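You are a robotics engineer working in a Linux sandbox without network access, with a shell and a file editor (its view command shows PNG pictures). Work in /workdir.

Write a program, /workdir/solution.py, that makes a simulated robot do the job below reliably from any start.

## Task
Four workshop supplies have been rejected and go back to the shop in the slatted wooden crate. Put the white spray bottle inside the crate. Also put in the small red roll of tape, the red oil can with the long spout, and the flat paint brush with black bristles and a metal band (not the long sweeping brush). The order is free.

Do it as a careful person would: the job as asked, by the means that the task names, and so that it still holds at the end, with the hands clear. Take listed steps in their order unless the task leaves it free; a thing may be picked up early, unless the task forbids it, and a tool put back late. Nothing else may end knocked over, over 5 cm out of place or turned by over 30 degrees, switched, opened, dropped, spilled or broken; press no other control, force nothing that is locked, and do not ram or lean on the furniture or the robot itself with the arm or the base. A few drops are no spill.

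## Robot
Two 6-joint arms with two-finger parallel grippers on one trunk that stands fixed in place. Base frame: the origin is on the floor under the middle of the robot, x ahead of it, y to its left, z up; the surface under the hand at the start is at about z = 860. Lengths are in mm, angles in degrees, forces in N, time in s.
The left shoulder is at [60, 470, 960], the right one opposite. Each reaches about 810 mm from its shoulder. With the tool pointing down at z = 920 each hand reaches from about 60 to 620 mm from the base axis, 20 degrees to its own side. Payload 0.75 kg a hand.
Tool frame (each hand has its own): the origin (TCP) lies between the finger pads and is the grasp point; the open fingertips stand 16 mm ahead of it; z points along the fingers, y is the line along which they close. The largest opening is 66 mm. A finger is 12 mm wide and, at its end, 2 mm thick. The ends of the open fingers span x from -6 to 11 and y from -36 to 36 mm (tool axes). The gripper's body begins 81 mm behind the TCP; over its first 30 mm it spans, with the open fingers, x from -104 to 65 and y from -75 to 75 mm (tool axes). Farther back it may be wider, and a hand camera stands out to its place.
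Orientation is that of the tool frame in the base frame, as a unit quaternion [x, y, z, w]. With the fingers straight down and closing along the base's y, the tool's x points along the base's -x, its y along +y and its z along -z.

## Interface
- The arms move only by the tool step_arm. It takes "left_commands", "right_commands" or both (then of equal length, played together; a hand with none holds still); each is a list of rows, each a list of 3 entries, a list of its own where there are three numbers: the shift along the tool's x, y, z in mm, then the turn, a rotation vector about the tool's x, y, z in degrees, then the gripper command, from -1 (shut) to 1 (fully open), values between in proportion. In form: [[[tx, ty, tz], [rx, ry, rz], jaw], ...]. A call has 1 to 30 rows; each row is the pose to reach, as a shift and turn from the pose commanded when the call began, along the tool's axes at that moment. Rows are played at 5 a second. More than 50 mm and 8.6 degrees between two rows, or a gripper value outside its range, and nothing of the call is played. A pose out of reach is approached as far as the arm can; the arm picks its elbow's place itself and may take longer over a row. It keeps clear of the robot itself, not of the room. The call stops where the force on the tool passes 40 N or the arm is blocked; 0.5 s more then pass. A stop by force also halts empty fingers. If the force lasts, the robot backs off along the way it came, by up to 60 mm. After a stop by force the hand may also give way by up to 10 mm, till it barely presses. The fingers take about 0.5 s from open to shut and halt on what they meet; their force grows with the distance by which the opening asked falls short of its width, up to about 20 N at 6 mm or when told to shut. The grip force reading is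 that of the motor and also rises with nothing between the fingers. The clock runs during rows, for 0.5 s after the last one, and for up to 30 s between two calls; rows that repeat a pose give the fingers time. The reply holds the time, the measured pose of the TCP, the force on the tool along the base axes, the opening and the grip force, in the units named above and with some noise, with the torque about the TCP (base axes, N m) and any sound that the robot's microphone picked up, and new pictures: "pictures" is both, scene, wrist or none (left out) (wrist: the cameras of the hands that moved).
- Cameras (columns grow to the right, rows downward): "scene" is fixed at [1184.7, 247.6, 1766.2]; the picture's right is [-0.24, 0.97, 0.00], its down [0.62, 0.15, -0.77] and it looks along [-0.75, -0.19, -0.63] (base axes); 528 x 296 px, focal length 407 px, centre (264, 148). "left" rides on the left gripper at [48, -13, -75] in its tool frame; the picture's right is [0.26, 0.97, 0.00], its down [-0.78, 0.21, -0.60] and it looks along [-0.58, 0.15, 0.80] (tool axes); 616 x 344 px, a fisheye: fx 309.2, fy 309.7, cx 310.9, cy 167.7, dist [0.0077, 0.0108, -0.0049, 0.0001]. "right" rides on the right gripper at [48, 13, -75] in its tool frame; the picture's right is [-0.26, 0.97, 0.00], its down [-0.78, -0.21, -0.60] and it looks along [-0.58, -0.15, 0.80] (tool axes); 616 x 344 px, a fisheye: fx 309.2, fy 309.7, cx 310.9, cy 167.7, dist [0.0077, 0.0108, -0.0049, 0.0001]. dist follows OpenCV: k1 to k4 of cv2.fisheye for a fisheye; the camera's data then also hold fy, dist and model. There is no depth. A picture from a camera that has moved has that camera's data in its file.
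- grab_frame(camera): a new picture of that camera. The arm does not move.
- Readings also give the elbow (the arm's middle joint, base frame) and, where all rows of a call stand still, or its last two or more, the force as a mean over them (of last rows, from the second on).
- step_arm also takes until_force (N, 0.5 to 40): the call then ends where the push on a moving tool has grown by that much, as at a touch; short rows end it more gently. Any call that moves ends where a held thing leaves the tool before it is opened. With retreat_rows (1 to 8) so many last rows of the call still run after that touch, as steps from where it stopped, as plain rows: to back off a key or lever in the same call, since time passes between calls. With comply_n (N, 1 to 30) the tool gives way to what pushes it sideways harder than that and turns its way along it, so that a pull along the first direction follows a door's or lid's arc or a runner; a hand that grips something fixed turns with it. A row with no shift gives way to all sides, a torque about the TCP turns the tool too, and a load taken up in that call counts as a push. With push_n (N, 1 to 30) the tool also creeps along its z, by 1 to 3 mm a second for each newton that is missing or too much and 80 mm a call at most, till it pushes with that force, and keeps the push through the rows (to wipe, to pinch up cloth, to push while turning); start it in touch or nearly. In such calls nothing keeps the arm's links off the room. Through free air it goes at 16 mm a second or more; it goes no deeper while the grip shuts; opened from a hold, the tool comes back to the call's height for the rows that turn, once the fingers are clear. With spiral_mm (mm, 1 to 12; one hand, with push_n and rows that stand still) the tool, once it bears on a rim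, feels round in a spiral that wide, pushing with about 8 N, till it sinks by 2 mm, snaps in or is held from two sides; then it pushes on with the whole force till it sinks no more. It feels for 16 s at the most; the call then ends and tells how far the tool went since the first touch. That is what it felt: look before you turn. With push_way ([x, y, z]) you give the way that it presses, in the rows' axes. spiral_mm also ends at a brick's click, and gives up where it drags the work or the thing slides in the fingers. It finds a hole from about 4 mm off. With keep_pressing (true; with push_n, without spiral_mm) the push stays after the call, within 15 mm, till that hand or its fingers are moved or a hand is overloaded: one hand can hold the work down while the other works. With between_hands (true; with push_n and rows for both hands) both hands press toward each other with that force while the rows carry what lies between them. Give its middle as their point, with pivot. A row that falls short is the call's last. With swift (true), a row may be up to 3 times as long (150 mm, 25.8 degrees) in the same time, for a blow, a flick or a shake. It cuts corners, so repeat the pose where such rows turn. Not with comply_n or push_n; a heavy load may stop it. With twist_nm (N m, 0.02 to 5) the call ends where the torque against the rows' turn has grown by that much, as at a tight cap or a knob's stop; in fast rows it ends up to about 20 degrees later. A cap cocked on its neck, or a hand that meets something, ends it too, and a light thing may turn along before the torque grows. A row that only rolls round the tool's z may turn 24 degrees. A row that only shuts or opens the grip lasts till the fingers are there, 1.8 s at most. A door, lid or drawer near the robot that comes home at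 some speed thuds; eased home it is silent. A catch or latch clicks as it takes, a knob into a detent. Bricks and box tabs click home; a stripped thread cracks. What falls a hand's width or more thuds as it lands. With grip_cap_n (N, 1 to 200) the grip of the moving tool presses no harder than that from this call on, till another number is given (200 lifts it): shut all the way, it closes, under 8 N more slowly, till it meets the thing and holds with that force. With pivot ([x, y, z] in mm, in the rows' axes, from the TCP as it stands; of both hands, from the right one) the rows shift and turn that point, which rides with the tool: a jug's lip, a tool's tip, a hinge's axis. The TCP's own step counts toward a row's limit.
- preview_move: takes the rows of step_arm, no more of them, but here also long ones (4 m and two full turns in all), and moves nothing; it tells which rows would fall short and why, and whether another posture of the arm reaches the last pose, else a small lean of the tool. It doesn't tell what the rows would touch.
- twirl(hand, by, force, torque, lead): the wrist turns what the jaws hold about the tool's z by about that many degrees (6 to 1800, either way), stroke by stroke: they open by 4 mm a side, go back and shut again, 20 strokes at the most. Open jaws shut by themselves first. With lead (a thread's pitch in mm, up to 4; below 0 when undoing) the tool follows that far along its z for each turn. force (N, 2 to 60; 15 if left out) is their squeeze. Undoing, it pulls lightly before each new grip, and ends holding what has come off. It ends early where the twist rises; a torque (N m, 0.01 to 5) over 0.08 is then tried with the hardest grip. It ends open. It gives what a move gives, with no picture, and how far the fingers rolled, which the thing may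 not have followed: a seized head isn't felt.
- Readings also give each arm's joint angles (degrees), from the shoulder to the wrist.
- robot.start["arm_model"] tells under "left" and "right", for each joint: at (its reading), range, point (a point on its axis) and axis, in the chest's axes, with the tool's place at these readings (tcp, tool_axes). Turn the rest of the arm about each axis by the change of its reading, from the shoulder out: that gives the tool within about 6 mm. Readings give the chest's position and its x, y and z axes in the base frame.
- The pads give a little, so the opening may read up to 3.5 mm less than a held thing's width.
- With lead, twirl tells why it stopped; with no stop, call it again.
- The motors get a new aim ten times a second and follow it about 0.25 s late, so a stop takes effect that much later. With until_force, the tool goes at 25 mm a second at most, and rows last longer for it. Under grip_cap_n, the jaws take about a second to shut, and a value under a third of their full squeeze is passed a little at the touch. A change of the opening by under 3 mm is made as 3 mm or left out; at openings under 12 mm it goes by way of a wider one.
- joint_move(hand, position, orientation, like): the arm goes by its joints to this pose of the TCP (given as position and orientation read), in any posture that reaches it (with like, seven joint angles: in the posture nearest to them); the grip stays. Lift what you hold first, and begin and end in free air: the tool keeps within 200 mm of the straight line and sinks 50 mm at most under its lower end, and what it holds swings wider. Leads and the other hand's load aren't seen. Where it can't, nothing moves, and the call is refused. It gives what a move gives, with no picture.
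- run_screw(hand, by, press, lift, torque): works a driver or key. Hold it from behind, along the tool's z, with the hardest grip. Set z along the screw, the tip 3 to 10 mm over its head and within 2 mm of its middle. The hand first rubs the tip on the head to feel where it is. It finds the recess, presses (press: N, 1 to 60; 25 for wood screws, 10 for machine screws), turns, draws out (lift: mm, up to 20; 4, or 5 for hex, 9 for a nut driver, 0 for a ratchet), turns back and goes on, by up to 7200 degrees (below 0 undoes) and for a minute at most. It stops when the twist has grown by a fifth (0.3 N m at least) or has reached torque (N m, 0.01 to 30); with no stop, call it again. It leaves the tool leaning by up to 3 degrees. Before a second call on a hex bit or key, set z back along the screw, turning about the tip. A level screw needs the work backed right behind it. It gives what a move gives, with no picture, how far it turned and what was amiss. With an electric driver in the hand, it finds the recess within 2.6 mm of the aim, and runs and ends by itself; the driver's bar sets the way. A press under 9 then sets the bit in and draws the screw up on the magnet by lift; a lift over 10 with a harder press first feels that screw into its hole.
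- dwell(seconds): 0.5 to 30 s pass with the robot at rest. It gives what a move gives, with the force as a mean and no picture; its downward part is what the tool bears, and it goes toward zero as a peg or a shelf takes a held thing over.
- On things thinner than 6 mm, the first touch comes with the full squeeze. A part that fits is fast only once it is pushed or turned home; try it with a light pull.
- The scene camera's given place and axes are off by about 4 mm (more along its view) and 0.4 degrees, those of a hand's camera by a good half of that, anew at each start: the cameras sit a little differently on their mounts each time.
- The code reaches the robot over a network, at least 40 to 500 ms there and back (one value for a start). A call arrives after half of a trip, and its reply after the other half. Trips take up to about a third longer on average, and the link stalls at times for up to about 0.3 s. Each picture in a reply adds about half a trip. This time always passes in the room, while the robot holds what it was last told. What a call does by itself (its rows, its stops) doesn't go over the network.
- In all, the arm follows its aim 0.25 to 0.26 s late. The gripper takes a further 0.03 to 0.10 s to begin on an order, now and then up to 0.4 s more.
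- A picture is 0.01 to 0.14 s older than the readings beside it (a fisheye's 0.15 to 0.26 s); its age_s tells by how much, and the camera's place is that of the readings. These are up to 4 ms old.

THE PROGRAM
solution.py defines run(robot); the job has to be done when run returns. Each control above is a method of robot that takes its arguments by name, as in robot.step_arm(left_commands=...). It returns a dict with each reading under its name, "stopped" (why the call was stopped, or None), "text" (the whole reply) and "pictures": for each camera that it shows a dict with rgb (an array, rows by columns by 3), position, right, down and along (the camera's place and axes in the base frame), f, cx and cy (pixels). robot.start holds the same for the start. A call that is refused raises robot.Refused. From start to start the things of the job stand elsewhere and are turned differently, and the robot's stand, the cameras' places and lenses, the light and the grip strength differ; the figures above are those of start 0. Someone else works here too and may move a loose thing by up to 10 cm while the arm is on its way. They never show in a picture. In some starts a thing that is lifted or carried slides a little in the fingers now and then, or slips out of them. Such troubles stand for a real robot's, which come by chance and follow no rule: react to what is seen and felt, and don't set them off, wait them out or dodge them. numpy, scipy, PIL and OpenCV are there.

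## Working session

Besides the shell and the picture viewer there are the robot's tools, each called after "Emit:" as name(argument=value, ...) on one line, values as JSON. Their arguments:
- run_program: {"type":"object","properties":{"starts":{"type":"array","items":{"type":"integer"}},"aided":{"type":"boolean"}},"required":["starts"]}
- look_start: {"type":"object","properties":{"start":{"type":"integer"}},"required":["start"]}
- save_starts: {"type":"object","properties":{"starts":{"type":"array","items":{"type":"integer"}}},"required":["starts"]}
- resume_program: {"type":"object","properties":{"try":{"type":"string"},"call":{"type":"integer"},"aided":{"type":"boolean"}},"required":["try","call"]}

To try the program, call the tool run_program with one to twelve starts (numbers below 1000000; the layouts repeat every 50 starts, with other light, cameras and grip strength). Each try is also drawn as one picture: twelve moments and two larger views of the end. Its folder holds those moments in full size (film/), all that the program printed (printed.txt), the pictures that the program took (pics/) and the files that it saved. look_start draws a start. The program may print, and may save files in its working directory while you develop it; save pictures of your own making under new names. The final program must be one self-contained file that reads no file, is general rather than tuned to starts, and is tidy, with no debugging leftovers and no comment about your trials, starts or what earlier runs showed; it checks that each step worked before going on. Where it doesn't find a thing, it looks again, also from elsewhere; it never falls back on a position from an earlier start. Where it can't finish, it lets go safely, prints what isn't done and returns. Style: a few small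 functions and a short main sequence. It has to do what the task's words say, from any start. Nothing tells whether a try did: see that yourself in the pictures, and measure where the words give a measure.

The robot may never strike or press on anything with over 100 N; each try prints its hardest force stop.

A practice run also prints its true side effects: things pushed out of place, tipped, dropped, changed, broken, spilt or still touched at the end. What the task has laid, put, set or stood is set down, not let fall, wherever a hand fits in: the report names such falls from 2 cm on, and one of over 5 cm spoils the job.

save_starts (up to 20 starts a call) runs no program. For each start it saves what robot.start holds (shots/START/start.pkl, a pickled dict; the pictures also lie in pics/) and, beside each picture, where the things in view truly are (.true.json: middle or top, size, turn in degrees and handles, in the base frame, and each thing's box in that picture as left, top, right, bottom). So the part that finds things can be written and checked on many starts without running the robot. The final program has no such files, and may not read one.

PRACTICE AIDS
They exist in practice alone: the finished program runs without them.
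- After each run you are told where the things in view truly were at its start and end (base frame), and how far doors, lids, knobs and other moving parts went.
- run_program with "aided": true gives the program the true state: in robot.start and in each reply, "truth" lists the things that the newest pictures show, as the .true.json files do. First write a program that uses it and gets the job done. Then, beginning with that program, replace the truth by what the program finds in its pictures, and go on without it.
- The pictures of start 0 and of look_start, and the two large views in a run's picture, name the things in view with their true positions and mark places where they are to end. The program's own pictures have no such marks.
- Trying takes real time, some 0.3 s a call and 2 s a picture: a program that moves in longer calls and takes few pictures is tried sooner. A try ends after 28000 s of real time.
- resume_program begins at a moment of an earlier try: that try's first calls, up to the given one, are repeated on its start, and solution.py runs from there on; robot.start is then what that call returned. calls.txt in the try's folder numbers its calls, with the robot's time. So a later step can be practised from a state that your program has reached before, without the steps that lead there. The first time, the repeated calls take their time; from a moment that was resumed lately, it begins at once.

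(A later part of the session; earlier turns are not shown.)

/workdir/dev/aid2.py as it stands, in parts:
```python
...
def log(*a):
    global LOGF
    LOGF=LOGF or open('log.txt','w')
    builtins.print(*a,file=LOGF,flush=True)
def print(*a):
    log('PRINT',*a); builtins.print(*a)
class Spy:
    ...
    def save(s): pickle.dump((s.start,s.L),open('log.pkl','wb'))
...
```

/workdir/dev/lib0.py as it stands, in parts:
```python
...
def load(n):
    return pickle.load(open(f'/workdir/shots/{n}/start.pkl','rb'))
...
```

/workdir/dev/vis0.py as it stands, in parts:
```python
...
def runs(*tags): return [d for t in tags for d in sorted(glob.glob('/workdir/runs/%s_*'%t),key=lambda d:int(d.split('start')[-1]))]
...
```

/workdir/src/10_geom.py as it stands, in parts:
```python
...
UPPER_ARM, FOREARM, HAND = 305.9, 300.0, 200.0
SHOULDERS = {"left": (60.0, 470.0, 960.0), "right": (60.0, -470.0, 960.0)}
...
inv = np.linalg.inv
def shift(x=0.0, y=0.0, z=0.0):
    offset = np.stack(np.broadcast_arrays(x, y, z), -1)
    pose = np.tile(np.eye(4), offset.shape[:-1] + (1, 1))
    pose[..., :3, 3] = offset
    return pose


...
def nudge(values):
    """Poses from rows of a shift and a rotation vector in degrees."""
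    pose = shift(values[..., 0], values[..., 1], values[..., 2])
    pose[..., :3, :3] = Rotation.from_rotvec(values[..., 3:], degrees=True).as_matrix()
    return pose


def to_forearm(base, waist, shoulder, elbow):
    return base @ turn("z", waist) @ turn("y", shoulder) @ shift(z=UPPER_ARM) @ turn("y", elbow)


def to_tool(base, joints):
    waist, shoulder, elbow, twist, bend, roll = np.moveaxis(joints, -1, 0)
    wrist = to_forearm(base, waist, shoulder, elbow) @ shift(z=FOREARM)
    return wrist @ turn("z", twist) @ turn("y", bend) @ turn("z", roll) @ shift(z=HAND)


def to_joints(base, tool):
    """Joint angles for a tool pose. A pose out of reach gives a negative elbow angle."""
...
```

View /workdir/view/a.png

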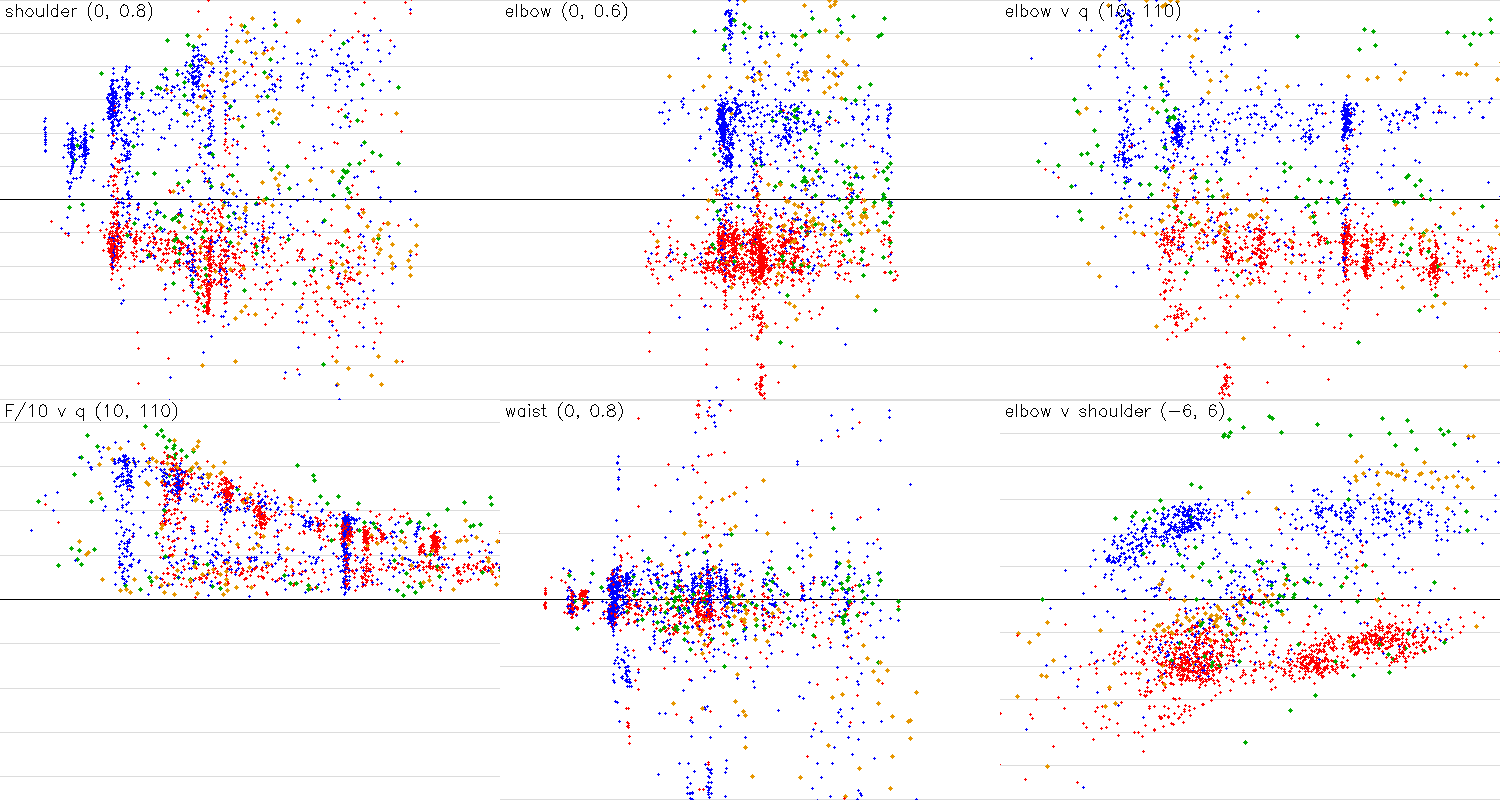

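```bash
cd /workdir/dev && cat > f4.py <<'E'
from vis0 import *
import os
X=[]
for d in runs('006','007','010','011'):
    if not os.path.exists(d+'/log.pkl'): continue
    L=pickle.load(open(d+'/log.pkl','rb')); L=L[1] if isinstance(L,tuple) else L
    for i,(n,kw,r) in enumerate(L):
        if n!='step_arm' or r['stopped']: continue
        s='left' if 'left_commands' in kw else 'right'; rows=kw[s+'_commands']
        if len(rows)<3: continue
        P=shift(*r[s+'_position']); P[:3,:3]=Rotation.from_quat(r[s+'_orientation']).as_matrix(); b=shift(*SHOULDERS[s])
        N=nudge(np.array([np.r_[a,c] for a,c,_ in rows])); Q=to_joints(b,P@inv(N[-1])@N); w=r[s+'_grip_width']; held=r[s+'_finger_force']>10 and w>3
        W=0 if not held else 2 if (s=='right' and w>20) else 1 if (s=='left' and (w>35 or w<12)) else 0
        X.append(np.r_[Q[-1],Q[-1]-Q[-2],Q[-2]-Q[-3],r[s+'_force'],W,int(d.split('start')[-1])*2+(s=='left')])
    del L
np.save('/tmp/fx.npy',np.array(X))
E
OMP_NUM_THREADS=1 python f4.py; cat > f5.py <<'E'
from vis0 import *
X=np.load('/tmp/fx.npy'); X=X[(np.abs(X[:,7:9])>.35).all(1)&(X[:,7:9]*X[:,13:15]>0).all(1)]; q,dq,F,W=X[:,:6],X[:,6:12],X[:,18:21],X[:,21].astype(int); print(len(X),np.bincount(W))
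wr=(to_forearm(np.eye(4),*q[:,:3].T)@shift(z=FOREARM))[:,:3,3]; u=wr/np.linalg.norm(wr,axis=1,keepdims=True); Fr=(F*u).sum(1); Ft=np.linalg.norm(F-Fr[:,None]*u,axis=1)
tcp=to_tool(np.eye(4),q)[:,:3,3]; Ls=(tcp[:,0]*np.cos(np.radians(q[:,0]))+tcp[:,1]*np.sin(np.radians(q[:,0])))/1000; Le=Ls-.306*np.sin(np.radians(q[:,1]))
def model(p):
    w=np.array([0,p[0],p[1]])[W]; s=.303*np.sin(np.radians(q[:,2]/2)); g=s/(s**6+p[2]**6)**(1/3)
    te=w*Le+np.sign(dq[:,2])*(p[3]+p[4]*Le+p[7]*w*Le); ts=w*Ls+np.sign(dq[:,1])*(p[5]+p[6]*Ls+p[7]*w*Ls)
    return -g*(te-ts/2)
r=least_squares(lambda p:model(p)-Fr,[2.5,5,.09,1.3,2.8,.5,7,.2],loss='soft_l1'); np.set_printoptions(precision=3); print(r.x,np.std(r.fun)); np.set_printoptions(precision=1)
m=model(r.x)
for w in range(3):
  for se in (1,-1):
    for ss in (1,-1):
        k=(W==w)&(np.sign(dq[:,2])==se)&(np.sign(dq[:,1])==ss)&(q[:,2]<60)
        if k.sum(): print('load',w,'elbow',se,'shoulder',ss,k.sum(),'Fr',np.percentile(Fr[k],(0,50,100)),'model',np.percentile(m[k],(0,50,100)),'Ft',np.percentile(Ft[k],(50,100)))
k=np.abs(m)>18
print({int(a):round(float((Fr[k&(X[:,22]==a)]/m[k&(X[:,22]==a)]).mean()),2) for a in np.unique(X[k,22])})
E
OMP_NUM_THREADS=1 python f5.py
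```

```text
1417 [1301   73   43]
[ 0.816  2.335  0.074 -2.097  0.995 -0.745 -2.591 -0.266] 4.496359638766749
load 0 elbow 1 shoulder 1 58 Fr [-29.    3.8  23.1] model [4.1 5.1 9.3] Ft [ 3.4 10.7]
load 0 elbow 1 shoulder -1 258 Fr [-9.6 22.  31.7] model [11.3 22.6 29.6] Ft [5.  7.8]
load 0 elbow -1 shoulder 1 281 Fr [-35.4 -26.3   5.8] model [-31.3 -27.5 -14. ] Ft [2.7 6.6]
load 0 elbow -1 shoulder -1 3 Fr [-6.2 -5.1 -4.8] model [-7.6 -4.8 -4.4] Ft [8.  8.2]
load 1 elbow 1 shoulder 1 26 Fr [-30.4   3.7  22.7] model [2.7 4.  6.8] Ft [1.  2.4]
load 1 elbow 1 shoulder -1 4 Fr [20.5 28.2 33. ] model [18.5 26.  28.4] Ft [9.4 9.7]
load 1 elbow -1 shoulder 1 18 Fr [-34.1 -28.9  -8.9] model [-31.8 -29.2 -22.6] Ft [1.8 8.2]
load 1 elbow -1 shoulder -1 2 Fr [-3.5 -0.7  2.2] model [-11.4  -9.4  -7.3] Ft [7.8 9.5]
load 2 elbow 1 shoulder 1 15 Fr [-37.    1.2   6.5] model [1.3 3.5 6.1] Ft [1.5 4.1]
load 2 elbow 1 shoulder -1 6 Fr [24.6 31.5 33.5] model [24.5 30.2 32. ] Ft [ 6.2 12.9]
load 2 elbow -1 shoulder 1 14 Fr [-38.8 -32.5   7.7] model [-38.3 -33.6 -10.8] Ft [1.5 2.7]
{0: 0.78, 1: 0.96, 2: 1.17, 3: 1.01, 4: 1.03, 5: 1.07, 6: 0.75, 7: 0.95, 8: 0.93, 9: 0.85, 10: 1.01, 11: 1.17, 12: 0.99, 13: 0.9, 14: 0.99, 15: 0.99, 16: 0.54, 17: 1.04, 18: 0.91, 19: 0.93, 20: 0.94, 21: 0.8, 22: 1.05, 23: 0.95, 24: 0.89, 25: 0.93, 26: 1.06, 27: 0.97, 28: 1.02, 29: 0.83, 34: 0.94, 35: 0.92, 38: 1.1, 39: 1.1, 50: 1.03, 51: 1.0, 54: 0.99, 55: 0.93, 68: 1.0, 69: 0.84}
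```

```bash
cd /workdir && ls && ls src dev runs && wc -l src/* && cat dev/mk.sh && cat src/10_geom* src/20_shapes*
```

```text
dev
pics
runs
shots
solution.py
src
start0
view
dev:
aid.py
aid2.py
an1.py
an2.py
ba.py
ba2.py
ba3.py
ba4.py
ba5.py
ba6.py
ba7.py
base0.py
cs.py
ds.py
ds2.py
ds3.py
ds4.py
e1.py
e2.py
e3.py
e4.py
e5.py
f1.py
f2.py
f3.py
f4.py
f5.py
fm.py
fr.py
fr2.py
kin0.py
lib0.py
mk.sh
new35.py
plan1.py
plan2.py
plan3.py
plan4.py
plan5.py
plan6.py
plan7.py
rep.sh
replay.py
sh.py
t1.py
t2.py
t3.py
tour.py
tour2.py
tour3.py
vis0.py
vis1.py
vis2.py
vis3.py
vis4.py
vis5.py

runs:
003_start0
004_start0
004_start1
004_start12
005_start0
006_start1
006_start13
006_start19
006_start2
006_start5
006_start8
007_start10
007_start11
007_start17
007_start3
007_start4
007_start6
007_start7
007_start9
009_start17
009_start3
009_start6
009_start9
010_start11
010_start25
011_start0
011_start12
011_start14
011_start17
011_start27
011_start34

src:
10_geom.py
20_shapes.py
30_camera.py
35_find.py
40_plan.py
50_arm.py
60_job.py
   73 src/10_geom.py
   69 src/20_shapes.py
   95 src/30_camera.py
  171 src/35_find.py
  194 src/40_plan.py
   99 src/50_arm.py
  235 src/60_job.py
  936 total
#!/bin/bash
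# mk.sh        -> logging build;  mk.sh final -> clean build
cd /workdir
if [ "$1" = final ]; then cat src/[1-6]*.py | grep -v '# DEV$' > solution.py; else cat src/[1-6]*.py dev/aid2.py "$@" > solution.py; fi
python -m pyflakes solution.py 2>/dev/null | head; python -c "import ast;ast.parse(open('/workdir/solution.py').read())"
from collections import namedtuple
from contextlib import suppress
from functools import cached_property

import cv2
import numpy as np
from scipy.linalg import block_diag
from scipy.ndimage import gaussian_filter, map_coordinates
from scipy.optimize import differential_evolution, least_squares, minimize
from scipy.spatial import cKDTree
from scipy.spatial.transform import Rotation

BENCH, FLOOR, RIM = 860.0, 872.0, 1070.0
UPPER_ARM, FOREARM, HAND = 305.9, 300.0, 200.0
SHOULDERS = {"left": (60.0, 470.0, 960.0), "right": (60.0, -470.0, 960.0)}
COLOURS = ["red", "not red", "bare", "green", "white", "pale", "grey", "black", "any"]
COLOUR_WEIGHTS = np.array([1, 0.5, 0.5, 3, 0.5, 0.15, 0.7, 0.5, 0])
inv = np.linalg.inv


def shift(x=0.0, y=0.0, z=0.0):
    offset = np.stack(np.broadcast_arrays(x, y, z), -1)
    pose = np.tile(np.eye(4), offset.shape[:-1] + (1, 1))
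    pose[..., :3, 3] = offset
    return pose


def turn(axis, degrees):
    i, j = {"x": (1, 2), "y": (2, 0), "z": (0, 1)}[axis]
    angle = np.radians(degrees)
    pose = np.tile(np.eye(4), np.shape(angle) + (1, 1))
    pose[..., i, i] = pose[..., j, j] = np.cos(angle)
    pose[..., j, i], pose[..., i, j] = np.sin(angle), -np.sin(angle)
    return pose


def moved(pose, points):
    return points @ np.swapaxes(pose[..., :3, :3], -1, -2) + pose[..., None, :3, 3]


def apart(first, second):
    """The level distance between two points."""
    return np.hypot(first[0] - second[0], first[1] - second[1])


def nudge(values):
    """Poses from rows of a shift and a rotation vector in degrees."""
    pose = shift(values[..., 0], values[..., 1], values[..., 2])
    pose[..., :3, :3] = Rotation.from_rotvec(values[..., 3:], degrees=True).as_matrix()
    return pose


def to_forearm(base, waist, shoulder, elbow):
    return base @ turn("z", waist) @ turn("y", shoulder) @ shift(z=UPPER_ARM) @ turn("y", elbow)


def to_tool(base, joints):
    waist, shoulder, elbow, twist, bend, roll = np.moveaxis(joints, -1, 0)
    wrist = to_forearm(base, waist, shoulder, elbow) @ shift(z=FOREARM)
    return wrist @ turn("z", twist) @ turn("y", bend) @ turn("z", roll) @ shift(z=HAND)


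def to_joints(base, tool):
    """Joint angles for a tool pose. A pose out of reach gives a negative elbow angle."""
    x, y, z = np.moveaxis((tool[..., :3, 3] - HAND * tool[..., :3, 2] - base[:3, 3]) @ base[:3, :3], -1, 0)
    cosine = (x * x + y * y + z * z - UPPER_ARM ** 2 - FOREARM ** 2) / (2 * UPPER_ARM * FOREARM)
    elbow = np.arccos(np.clip(cosine, -1, 1)) - np.maximum(cosine - 1, 0)
    shoulder = np.arctan2(np.hypot(x, y), z) - np.arctan2(FOREARM * np.sin(elbow), UPPER_ARM + FOREARM * np.cos(elbow))
    arm = np.degrees([np.arctan2(y, x), shoulder, elbow])
    m = np.swapaxes(to_forearm(base, *arm)[..., :3, :3], -1, -2) @ tool[..., :3, :3]
    wrist = np.degrees([np.arctan2(m[..., 1, 2], m[..., 0, 2]), np.arccos(np.clip(m[..., 2, 2], -1, 1)),
                        np.arctan2(m[..., 2, 1], -m[..., 2, 0])])
    return np.stack([*arm, *wrist], -1)


Grip = namedtuple("Grip", "point width opening facings leans spin penalty", defaults=[0, 0])


def lathe(colour, *levels):
    """Pieces between rings, each ring given as height, half length and half width."""
    angles = np.linspace(0, 2 * np.pi, 16, endpoint=False)
    rings = [np.c_[a * np.cos(angles), b * np.sin(angles), np.full(16, z)] for z, a, b in levels]
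    return [(colour, low, high) for low, high in zip(rings, rings[1:])]


def strip(colour, *sections):
    """Pieces between upright rectangles, each given as x and z of two ends and a half width."""
    frames = [np.array([(x0, -w, z0), (x0, w, z0), (x1, w, z1), (x1, -w, z1)], float) for x0, z0, x1, z1, w in sections]
    return [(colour, first, second) for first, second in zip(frames, frames[1:])]


class Thing:
    """A thing to fetch: its shape about its foot, how it may be gripped, and where it is now."""

    def __init__(self, name, pieces, mark, grips, tilt=0, upright=False):
        self.name, self.mark, self.grips, self.tilt, self.upright = name, COLOURS.index(mark), grips, tilt, upright
        self.round = grips[0].spin == 180
        self.colours = np.array([COLOURS.index(colour) for colour, _, _ in pieces])
        self.pieces = np.array([np.resize(np.r_[first, second], (32, 3)) for _, first, second in pieces])
        low, high = np.concatenate([ends for colour, *ends in pieces if colour != "bare"], axis=1)
        self.solid = thinned(np.concatenate([*np.linspace(low, high, 7), self.pieces.mean(1)]), 5)
        self.points = thinned(np.r_[low, high], 14)
        marked = self.pieces[self.colours == self.mark]
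        self.middle = np.append(np.average(marked.mean(1), 0, np.ptp(marked, axis=1).prod(1)), 1)
        self.pose, self.seen, self.packed, self.tries = None, False, False, 0

    def body(self):
        return moved(self.pose, self.solid)


def thinned(points, spacing):
    return points[np.unique(np.round(points / spacing), axis=0, return_index=True)[1]]


def make_things():
    tape = (lathe("bare", (0, 39, 39), (0, 31, 31)) + lathe("red", (0, 31, 31), (19, 31, 31), (19, 20, 20))
            + lathe("not red", (19, 20, 20), (19, 0, 0)))
    brush = (strip("red", (-110, 4, -110, 13, 5), (-100, 3, -100, 14, 12), (-80, 3, -80, 14, 14), (-55, 3, -55, 14, 11),
                   (-28, 3, -28, 14, 9), (-14, 3, -14, 14, 12), (4, 2, 4, 15, 21), (20, 2, 20, 15, 23))
             + strip("grey", (20, 0, 20, 17, 24), (39, 0, 39, 17, 24), (58, 0, 58, 17, 24))
             + strip("black", (58, 1, 58, 16, 24), (84, 2, 84, 15, 25), (110, 4, 110, 13, 25)))
    can = (lathe("red", (0, 39, 39), (33, 39, 39), (66, 39, 39), (92, 18, 18))
           + lathe("not red", (92, 19.5, 19.5), (108, 19.5, 19.5), (109, 8, 8), (128, 8, 8))
           + strip("any", (-4, 128, 4, 128, 4), (-12, 147, -5, 151, 4), (-28, 165, -24, 171, 4), (-52, 177, -50, 183, 3),
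                   (-75, 181, -75, 186, 3), (-98, 181, -98, 185, 2), (-121, 181, -121, 184, 2))
           + strip("red", (19, 102, 19, 105, 7), (52, 97, 54, 100, 7), (61, 88, 64, 89, 7), (61, 60, 64, 60, 7),
                   (61, 33, 64, 31, 7), (39, 24, 39, 21, 7))
           + strip("grey", (8, 123, 8, 125, 6), (34, 126, 34, 128, 6), (59, 115, 60, 117, 6)))
    bottle = (lathe("pale", (0, 52, 29), (35, 52, 29), (70, 52, 29), (105, 52, 29))
              + lathe("white", (105, 52, 29), (128, 41, 25), (150, 28, 20), (174, 15, 15), (202, 15, 15))
              + lathe("green", (202, 16.5, 16.5), (224, 16.5, 16.5), (225, 11, 11), (235, 11, 11))
              + strip("white", (-45, 247, -44, 270, 13), (-12, 236, -10, 268, 13), (20, 234, 27, 265, 13),
                      (36, 223, 37, 254, 13), (43, 223, 44, 228, 13))
              + strip("green", (-59, 251, -59, 266, 7), (-45, 251, -45, 266, 7))
              + strip("green", (-40, 245, -32, 243, 6), (-49, 218, -43, 218, 6), (-47, 198, -41, 198, 6)))
    return [Thing("paint brush", brush, "red", [Grip((-34, 0, 14), 22, 48, (0, 180), (0, 30)),
                                                Grip((-82, 0, 14), 29, 54, (0, 180), (0, 30), 0, 0.05)], tilt=8),
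            Thing("roll of tape", tape, "red", [Grip((0, 24, 15), 14, 40, (0, 180), (0, 25), 180)]),
            Thing("oil can", can, "red", [Grip((0, 0, 103), 39, 66, (180,), (12, 20), 30),
                                          Grip((0, 0, 103), 39, 66, (180,), (20, 45), 13),
                                          Grip((-5, 0, 140), 8, 40, (180,), (-20, 45), 0, 0.15)], upright=True),
            Thing("spray bottle", bottle, "green", [Grip((0, 0, 246), 26, 66, (0, 180), (45, 60))], upright=True)]
```

```bash
cd /workdir && cat src/40_plan* src/50_arm*
```

```text
JOINT_LOW = np.array([-120, -85, 16, -150, 20, -163])
JOINT_HIGH = np.array([120, 75, 158, 150, 121, 163])
WIDEST, STANDOFF = 66.0, 50.0
STIFFNESS = np.array([9, 9, 5, 1.5, 1.5, 0.8]) * 1e-4
INNER_HALVES = np.array([191, 141])
CRATE_BOXES = np.array([[(195.5, 0, 105), (4.5, 150, 105)], [(0, 145.5, 105), (200, 4.5, 105)],
                        [(179, 129, 105), (12, 12, 105)]])
FINGER_BALLS = np.array([(0, 1, 12, 5), (0, 3, -3, 7), (0, 6, -20, 11), (-11, 8, -38, 10), (11, 8, -38, 10),
                         (-19, 9, -56, 11), (19, 9, -56, 11), (0, 9, -68, 17)], float)
HAND_BALLS = np.array([(x, y, -92, 15) for x in (-8, 8) for y in (-62, -37, -12, 12, 37, 62)]
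                      + [(54, 0, -84, 16), (30, 0, -92, 15), (0, 0, -122, 33), (0, 0, -160, 30), (0, 0, -200, 32),
                         (-50, 0, -124, 18), (-84, 0, -116, 30)], float)
FOREARM_BALLS = np.array([(0, 0, z, 30 if 120 < z < 210 else 24) for z in range(0, 300, 18)], float)


Plan = namedtuple("Plan", "cost grip hold spot release info")


def crate_distance(crate, points):
    folded = np.abs((points - crate[:3, 3]) @ crate[:3, :3])
    beyond = np.abs(folded[..., None, :] - CRATE_BOXES[:, 0]) - CRATE_BOXES[:, 1]
    return (np.linalg.norm(np.maximum(beyond, 0), axis=-1) + np.minimum(beyond.max(-1), 0)).min(-1)


def depth_inside(crate, points):
    return (INNER_HALVES - np.abs((points - crate[:3, 3]) @ crate[:3, :2])).min(-1)


def cloud(points):
    return cKDTree(np.concatenate([np.zeros((1, 3)), *points]))


class Space:
    """What one arm has to keep clear of: the crate, and other bodies given as points."""

    def __init__(self, base, crate, bodies):
        self.base, self.crate, self.tree = base, crate, cloud(bodies)

    def distance(self, points):
        nearest = self.tree.query(points, distance_upper_bound=70)[0]
        return np.minimum(crate_distance(self.crate, points), np.minimum(nearest, 3 * (nearest - 12)))

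    def gaps(self, joints, opening):
        """How far each ball of the hand and the forearm is from touching something."""
        finger = FINGER_BALLS + (0, opening / 2, 0, 0)
        hand = np.r_[finger, finger * (1, -1, 1, 1), HAND_BALLS]
        centres = np.concatenate([moved(to_tool(self.base, joints), hand[:, :3]),
                                  moved(to_forearm(self.base, *joints[:, :3].T), FOREARM_BALLS[:, :3])], 1)
        gaps = self.distance(centres) - np.r_[hand[:, 3], FOREARM_BALLS[:, 3]]
        own = np.linalg.norm(centres[:, len(hand):] - centres[:, len(hand) - 1, None], axis=-1) - 35
        return np.c_[gaps, own.min(1)]


def strain(joints):
    """Degrees beyond the comfortable range of each joint."""
    beyond = np.maximum(joints - JOINT_HIGH, 0) + np.maximum(JOINT_LOW - joints, 0)
    beyond[..., 2] += np.maximum(36 - joints[..., 2], 0) ** 2 / 150
    return beyond


def crowding(gaps):
    return np.exp(-np.clip(gaps, -40, None) / 10)


def hold_of(grip, facing, lean, spin):
    """The tool's pose in the thing's frame, with the pads at the grip's point."""
    x, y, z = grip.point
    return shift(x, 0, z) @ turn("z", spin) @ shift(y=y) @ turn("z", facing) @ turn("y", 180 - lean) @ shift(z=-8)


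def plan_with(grip, thing, space, kept, source, then):
    """The hold and the spot that leave the most room at both ends of a carry.

    Without a source only the crate's end counts. Given the next hold, the spot is on the bench, to take hold anew.
    """
    def unpack(v):
        facing, lean, spin, x, y, yaw, drop, tilt = v
        facing = np.take(grip.facings, facing.astype(int))
        if then is None:
            spot = space.crate @ shift(150 * x, 100 * y, FLOOR - BENCH) @ turn("z", 130 * yaw - spin - facing)
        else:
            spot = shift(source[0, 3] + 50 * x - 50, source[1, 3] + 60 * y, BENCH) @ turn("z", 180 * yaw)
        fall = np.maximum(drop, -moved(turn("y", tilt), thing.points)[..., 2].min(-1))
        return hold_of(grip, facing, lean, spin), spot, spot @ shift(z=fall) @ turn("y", tilt)

    def terms(v):
        hold, spot, release = unpack(v)
        hands = [(release @ hold, grip.width + 20), (shift(z=50) @ release @ hold, WIDEST)]
        for pose in ([] if source is None else [source @ hold]) + ([] if then is None else [spot @ then]):
            hands += [(pose, grip.opening), (pose @ shift(z=-STANDOFF), WIDEST)]
        joints = np.array([to_joints(space.base, pose) for pose, _ in hands])
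        gaps = [space.gaps(angles, opening).min(1) for angles, (_, opening) in zip(joints, hands)]
        laid = np.concatenate([moved(spot, thing.points), moved(release, thing.points[::3])], 1)
        inside = depth_inside(space.crate, laid).min(1) * (1 if then is None else -1)
        gaps.append(np.minimum(space.distance(laid).min(1), inside))
        gaps.append(2 * np.maximum(kept.query(laid, distance_upper_bound=40)[0].min(1) - 12, 0))
        aloft = sum(strain(to_joints(space.base, shift(z=210) @ pose)).sum(1) for pose, _ in hands[::2])
        return np.array(gaps), strain(joints).sum((0, 2)) + 0.02 * aloft * thing.upright, np.abs(joints[::2, :, 5]).sum(0), (release - spot)[:, 2, 3]

    def cost(v):
        gaps, strained, roll, fall = terms(v)
        return (crowding(gaps).sum(0) + 0.2 * strained + 0.01 * fall + 0.0001 * roll
                + thing.upright * 0.0003 * np.abs(v[2]) + grip.penalty)

    bounds = [(0, len(grip.facings) - 0.01), grip.leans, (-grip.spin, grip.spin), (-1, 1), (-1, 1), (-1, 1),
              (0, 0 if thing.upright else 14), (-thing.tilt, thing.tilt)]
    best = differential_evolution(cost, bounds, vectorized=True, updating="deferred", popsize=16, maxiter=60,
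                                  recombination=0.95, polish=False, seed=0)
    return Plan(best.fun, grip, *unpack(best.x), (best.x, [a[..., 0] for a in terms(best.x[:, None])]))


def choose(thing, space, kept=(), source=None, then=None):
    return min((plan_with(grip, thing, space, cloud(kept), source, then) for grip in thing.grips), key=lambda plan: plan.cost)


def relax(path, residuals, rounds, sliding=True):
    """Gauss-Newton on the inner knots of a joint path, kept smooth by springs between the knots."""
    steps = np.diff(np.eye(len(path)), axis=0)
    springs = np.kron(steps.T @ steps, np.diag(STIFFNESS))
    probes = np.r_[np.zeros((1, 6)), 0.1 * np.eye(6)]
    path, inner = path.copy(), slice(6, -6)
    for _ in range(rounds):
        values = residuals((path + probes[:, None]).reshape(-1, 6)).reshape(7, len(path), -1)
        slopes = np.moveaxis(values[1:] - values[0], 0, 1) / 0.1
        ahead = np.gradient(path, axis=0) * STIFFNESS
        ahead *= (not sliding) / np.linalg.norm(ahead + 1e-12, axis=1, keepdims=True)
        blocks = slopes @ np.swapaxes(slopes, 1, 2) + ahead[:, :, None] * ahead[:, None] + 2e-4 * np.eye(6)
        gradient = springs @ path.ravel() + (slopes @ values[0][..., None]).ravel()
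        step = np.linalg.solve((springs + block_diag(*blocks))[inner, inner], -gradient[inner]).reshape(-1, 6)
        path[1:-1] += 0.7 * step / np.maximum(1, np.abs(step).max(1, keepdims=True) / 4)
    return path


def resample(points, count, lengths):
    along = np.r_[0, np.cumsum(lengths + 1e-6)]
    return np.array([np.interp(np.linspace(0, along[-1], count), along, column) for column in points.T]).T


def travel(base, path):
    """Length of each leg of a joint path in mm, with a degree of the tool's turn counted as 4 mm."""
    poses = to_tool(base, path)
    legs = inv(poses[:-1]) @ poses[1:]
    return np.hypot(np.linalg.norm(legs[:, :3, 3], axis=1), 4 * np.degrees(Rotation.from_matrix(legs[:, :3, :3]).magnitude()))


def swaying(thing, tool, hold):
    """Points of a carried thing, half of them as gripped and half as they would hang after turning in the pads."""
    pads = hold[:3, 3] + 8 * hold[:3, 2]
    gripped = tool @ inv(hold) @ shift(*pads)
    droop = np.degrees(np.arctan2(gripped[:, 2, 0], gripped[:, 2, 2])) if thing.upright else max(0, -pads[0] / 7)
    return np.concatenate([moved(gripped, thing.points[::2] - pads),
                           moved(gripped @ turn("y", droop), thing.points[1::2] - pads)], 1)


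def arch(space, start, goal, opening, height, thing, hold):
    """A joint path that goes up to this height, over and down, eased away from obstacles, and its narrowest gap."""
    def comfort(joints):
        if not thing:
            return 0.3 * strain(joints)
        tipping = (to_tool(space.base, joints) @ inv(hold))[:, 2, :2]
        return np.c_[0.3 * strain(joints), tipping * ((1.0, 2.0) if thing.upright else (0.5, 0.4))]

    def gaps(joints):
        tool = to_tool(space.base, joints)
        found = [space.gaps(joints, opening), tool[:, 2, 3] - BENCH - 30]
        if thing:
            points = swaying(thing, tool, hold)
            found += [space.distance(points), points[..., 2].min(1) - BENCH - 15]
        return np.column_stack(found)

    def off_line(joints):
        return np.c_[(to_tool(space.base, joints)[:, :3, 3] - np.tile(line, (7, 1))) * (0.02, 0.02, 0.04), comfort(joints)]

    corners = to_tool(space.base, np.array([start, start, goal, goal]))[:, :3, 3]
    corners[1:3, 2] = np.maximum(corners[1:3, 2], height)
    lengths = np.linalg.norm(np.diff(corners, axis=0), axis=1)
    count = int(8 + lengths.sum() / 30 + np.abs(goal - start).max() / 20)
    line = resample(corners, count, lengths)
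    path = relax(np.linspace(start, goal, count), off_line, 25)
    for _ in range(4):
        path = resample(path, count, travel(space.base, path))
        path = relax(path, lambda joints: np.c_[np.sqrt(crowding(gaps(joints))), comfort(joints)], 8, False)
    dense = resample(path, 4 * count, np.ones(count - 1))
    arch.info = dense, gaps(dense), comfort(dense)  # DEV
    return path, gaps(dense).min(), crowding(gaps(dense).min(1)).max() + 0.2 * strain(dense).sum(1).max()


def route(space, start, goal, opening, height, thing=None, hold=None):
    """The roomiest of several arches between two postures."""
    paths = [arch(space, start, goal, opening, height + extra, thing, hold) for extra in (0, 70, -70)]
    log("gaps", [round(p[1]) for p in paths])  # DEV
    return min(paths, key=lambda path: path[2])[0]


FRICTION = np.array([0.19, 0.3, 0.17, 0.2, 0.25, 0.25])
LONGEST_ROW = 33.0


def lag(path, load):
    """Degrees by which each joint trails its command along a path, through weight and through friction."""
    slopes = np.sin(np.radians(np.cumsum(path[1:, [1, 2, 4]], axis=1))) * (UPPER_ARM, FOREARM, HAND)
    levers = np.cumsum(slopes[:, ::-1], axis=1)[:, ::-1] / 500
    sag = np.zeros_like(path[1:])
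    sag[:, [1, 2, 4]] = (levers - levers[:, 2:] * (0.75, 0.7, 0)) * (1.15, 0.8, 0.4) + load * levers * (0.6, 0.4, 1.2)
    return (FRICTION + 0.65 * np.abs(sag)) * np.tanh(np.diff(path, axis=0) / 0.15) - sag


class Mishap(Exception):
    """A step did not work out."""


class Stopped(Mishap):
    """The robot cut a move short."""


class Arm:
    """One arm, moved along joint paths. Its joints are the read ones plus the offsets found by calibration."""

    def __init__(self, robot, side):
        self.robot, self.side = robot, side
        self.base = self.stand = shift(*SHOULDERS[side])
        self.offsets, self.trim, self.opening, self.load = np.zeros(6), np.zeros(6), WIDEST, 0.0
        self.read(robot.start)
        self.mount, self.seat = inv(self.reading) @ camera_pose(robot.start["pictures"][side]), np.eye(4)
        self.anchor()

    def read(self, reply):
        self.reading = shift(*reply[self.side + "_position"])
        self.reading[:3, :3] = Rotation.from_quat(reply[self.side + "_orientation"]).as_matrix()
        self.width = reply[self.side + "_grip_width"]
        return reply

    @property
    def joints(self):
        return to_joints(self.stand, self.reading) + self.offsets

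    @property
    def pose(self):
        return to_tool(self.base, self.joints)

    def camera(self, read_joints):
        return to_tool(self.base, read_joints + self.offsets) @ self.mount @ self.seat

    def look(self):
        self.read(self.robot.dwell(seconds=0.7))
        return View(self.robot.grab_frame(camera=self.side)["pictures"][self.side], self)

    def anchor(self):
        """Makes the present pose the commanded one, which the rows of later calls count from."""
        self.aim, self.trim = self.reading, np.zeros(6)
        self.read(self.robot.joint_move(hand=self.side, position=self.aim[:3, 3].tolist(),
                                        orientation=Rotation.from_matrix(self.aim[:3, :3]).as_quat().tolist()))

    def play(self, aims):
        for first in range(0, len(aims), 20):
            steps = inv(self.aim) @ aims[first:first + 20]
            turns = Rotation.from_matrix(steps[:, :3, :3]).as_rotvec(degrees=True)
            rows = [[step[:3, 3].tolist(), rotation.tolist(), 2 * self.opening / WIDEST - 1]
                    for step, rotation in zip(steps, turns)]
            reply = self.read(self.robot.step_arm(**{self.side + "_commands": rows}))
            self.aim = self.aim @ steps[-1]
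            if reply["stopped"]:
                self.aim = self.reading
                raise Stopped(reply["stopped"])

    def follow(self, path, pace=25):
        """Goes along a joint path, pace mm a row, leading each joint by what friction and weight hold it back."""
        path = resample(path, 8 * len(path), np.ones(len(path) - 1))
        lengths = travel(self.base, path)
        path = resample(path, int(lengths.sum() / pace) + 3, lengths)
        aims = np.r_[[to_joints(self.stand, self.aim)], path[1:] - self.offsets + lag(path, self.load) + self.trim]
        rows = np.ceil(travel(self.base, aims) / LONGEST_ROW + 1e-6)
        self.play(to_tool(self.stand, resample(aims, int(rows.sum()) + 1, rows)[1:]))
        self.miss = (self.pose - to_tool(self.base, path[-1]))[:3, 3]  # DEV
        self.trim = np.clip(0.8 * self.trim + 0.6 * (path[-1] - self.joints), -1, 1)

    def slide(self, goal, pace=12):
        """Moves the tool straight to a pose."""
        start, share = self.pose, np.linspace(0, 1, 6)[:, None]
        poses = shift(*(start[:3, 3] + share * (goal - start)[:3, 3]).T)
        turned = Rotation.from_matrix(goal[:3, :3] @ start[:3, :3].T).as_rotvec()
        poses[:, :3, :3] = Rotation.from_rotvec(share * turned).as_matrix() @ start[:3, :3]
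        self.follow(to_joints(self.base, poses), pace)

    def grip(self, opening):
        """Opens or shuts the fingers. Where they catch on what lies below, it tries again a little higher."""
        self.opening, aim = opening, self.aim
        for rise in (0, 2, 4):
            with suppress(Stopped):
                return self.play(np.array([shift(z=rise) @ aim] * 3))
        raise Stopped("the fingers are blocked")
```

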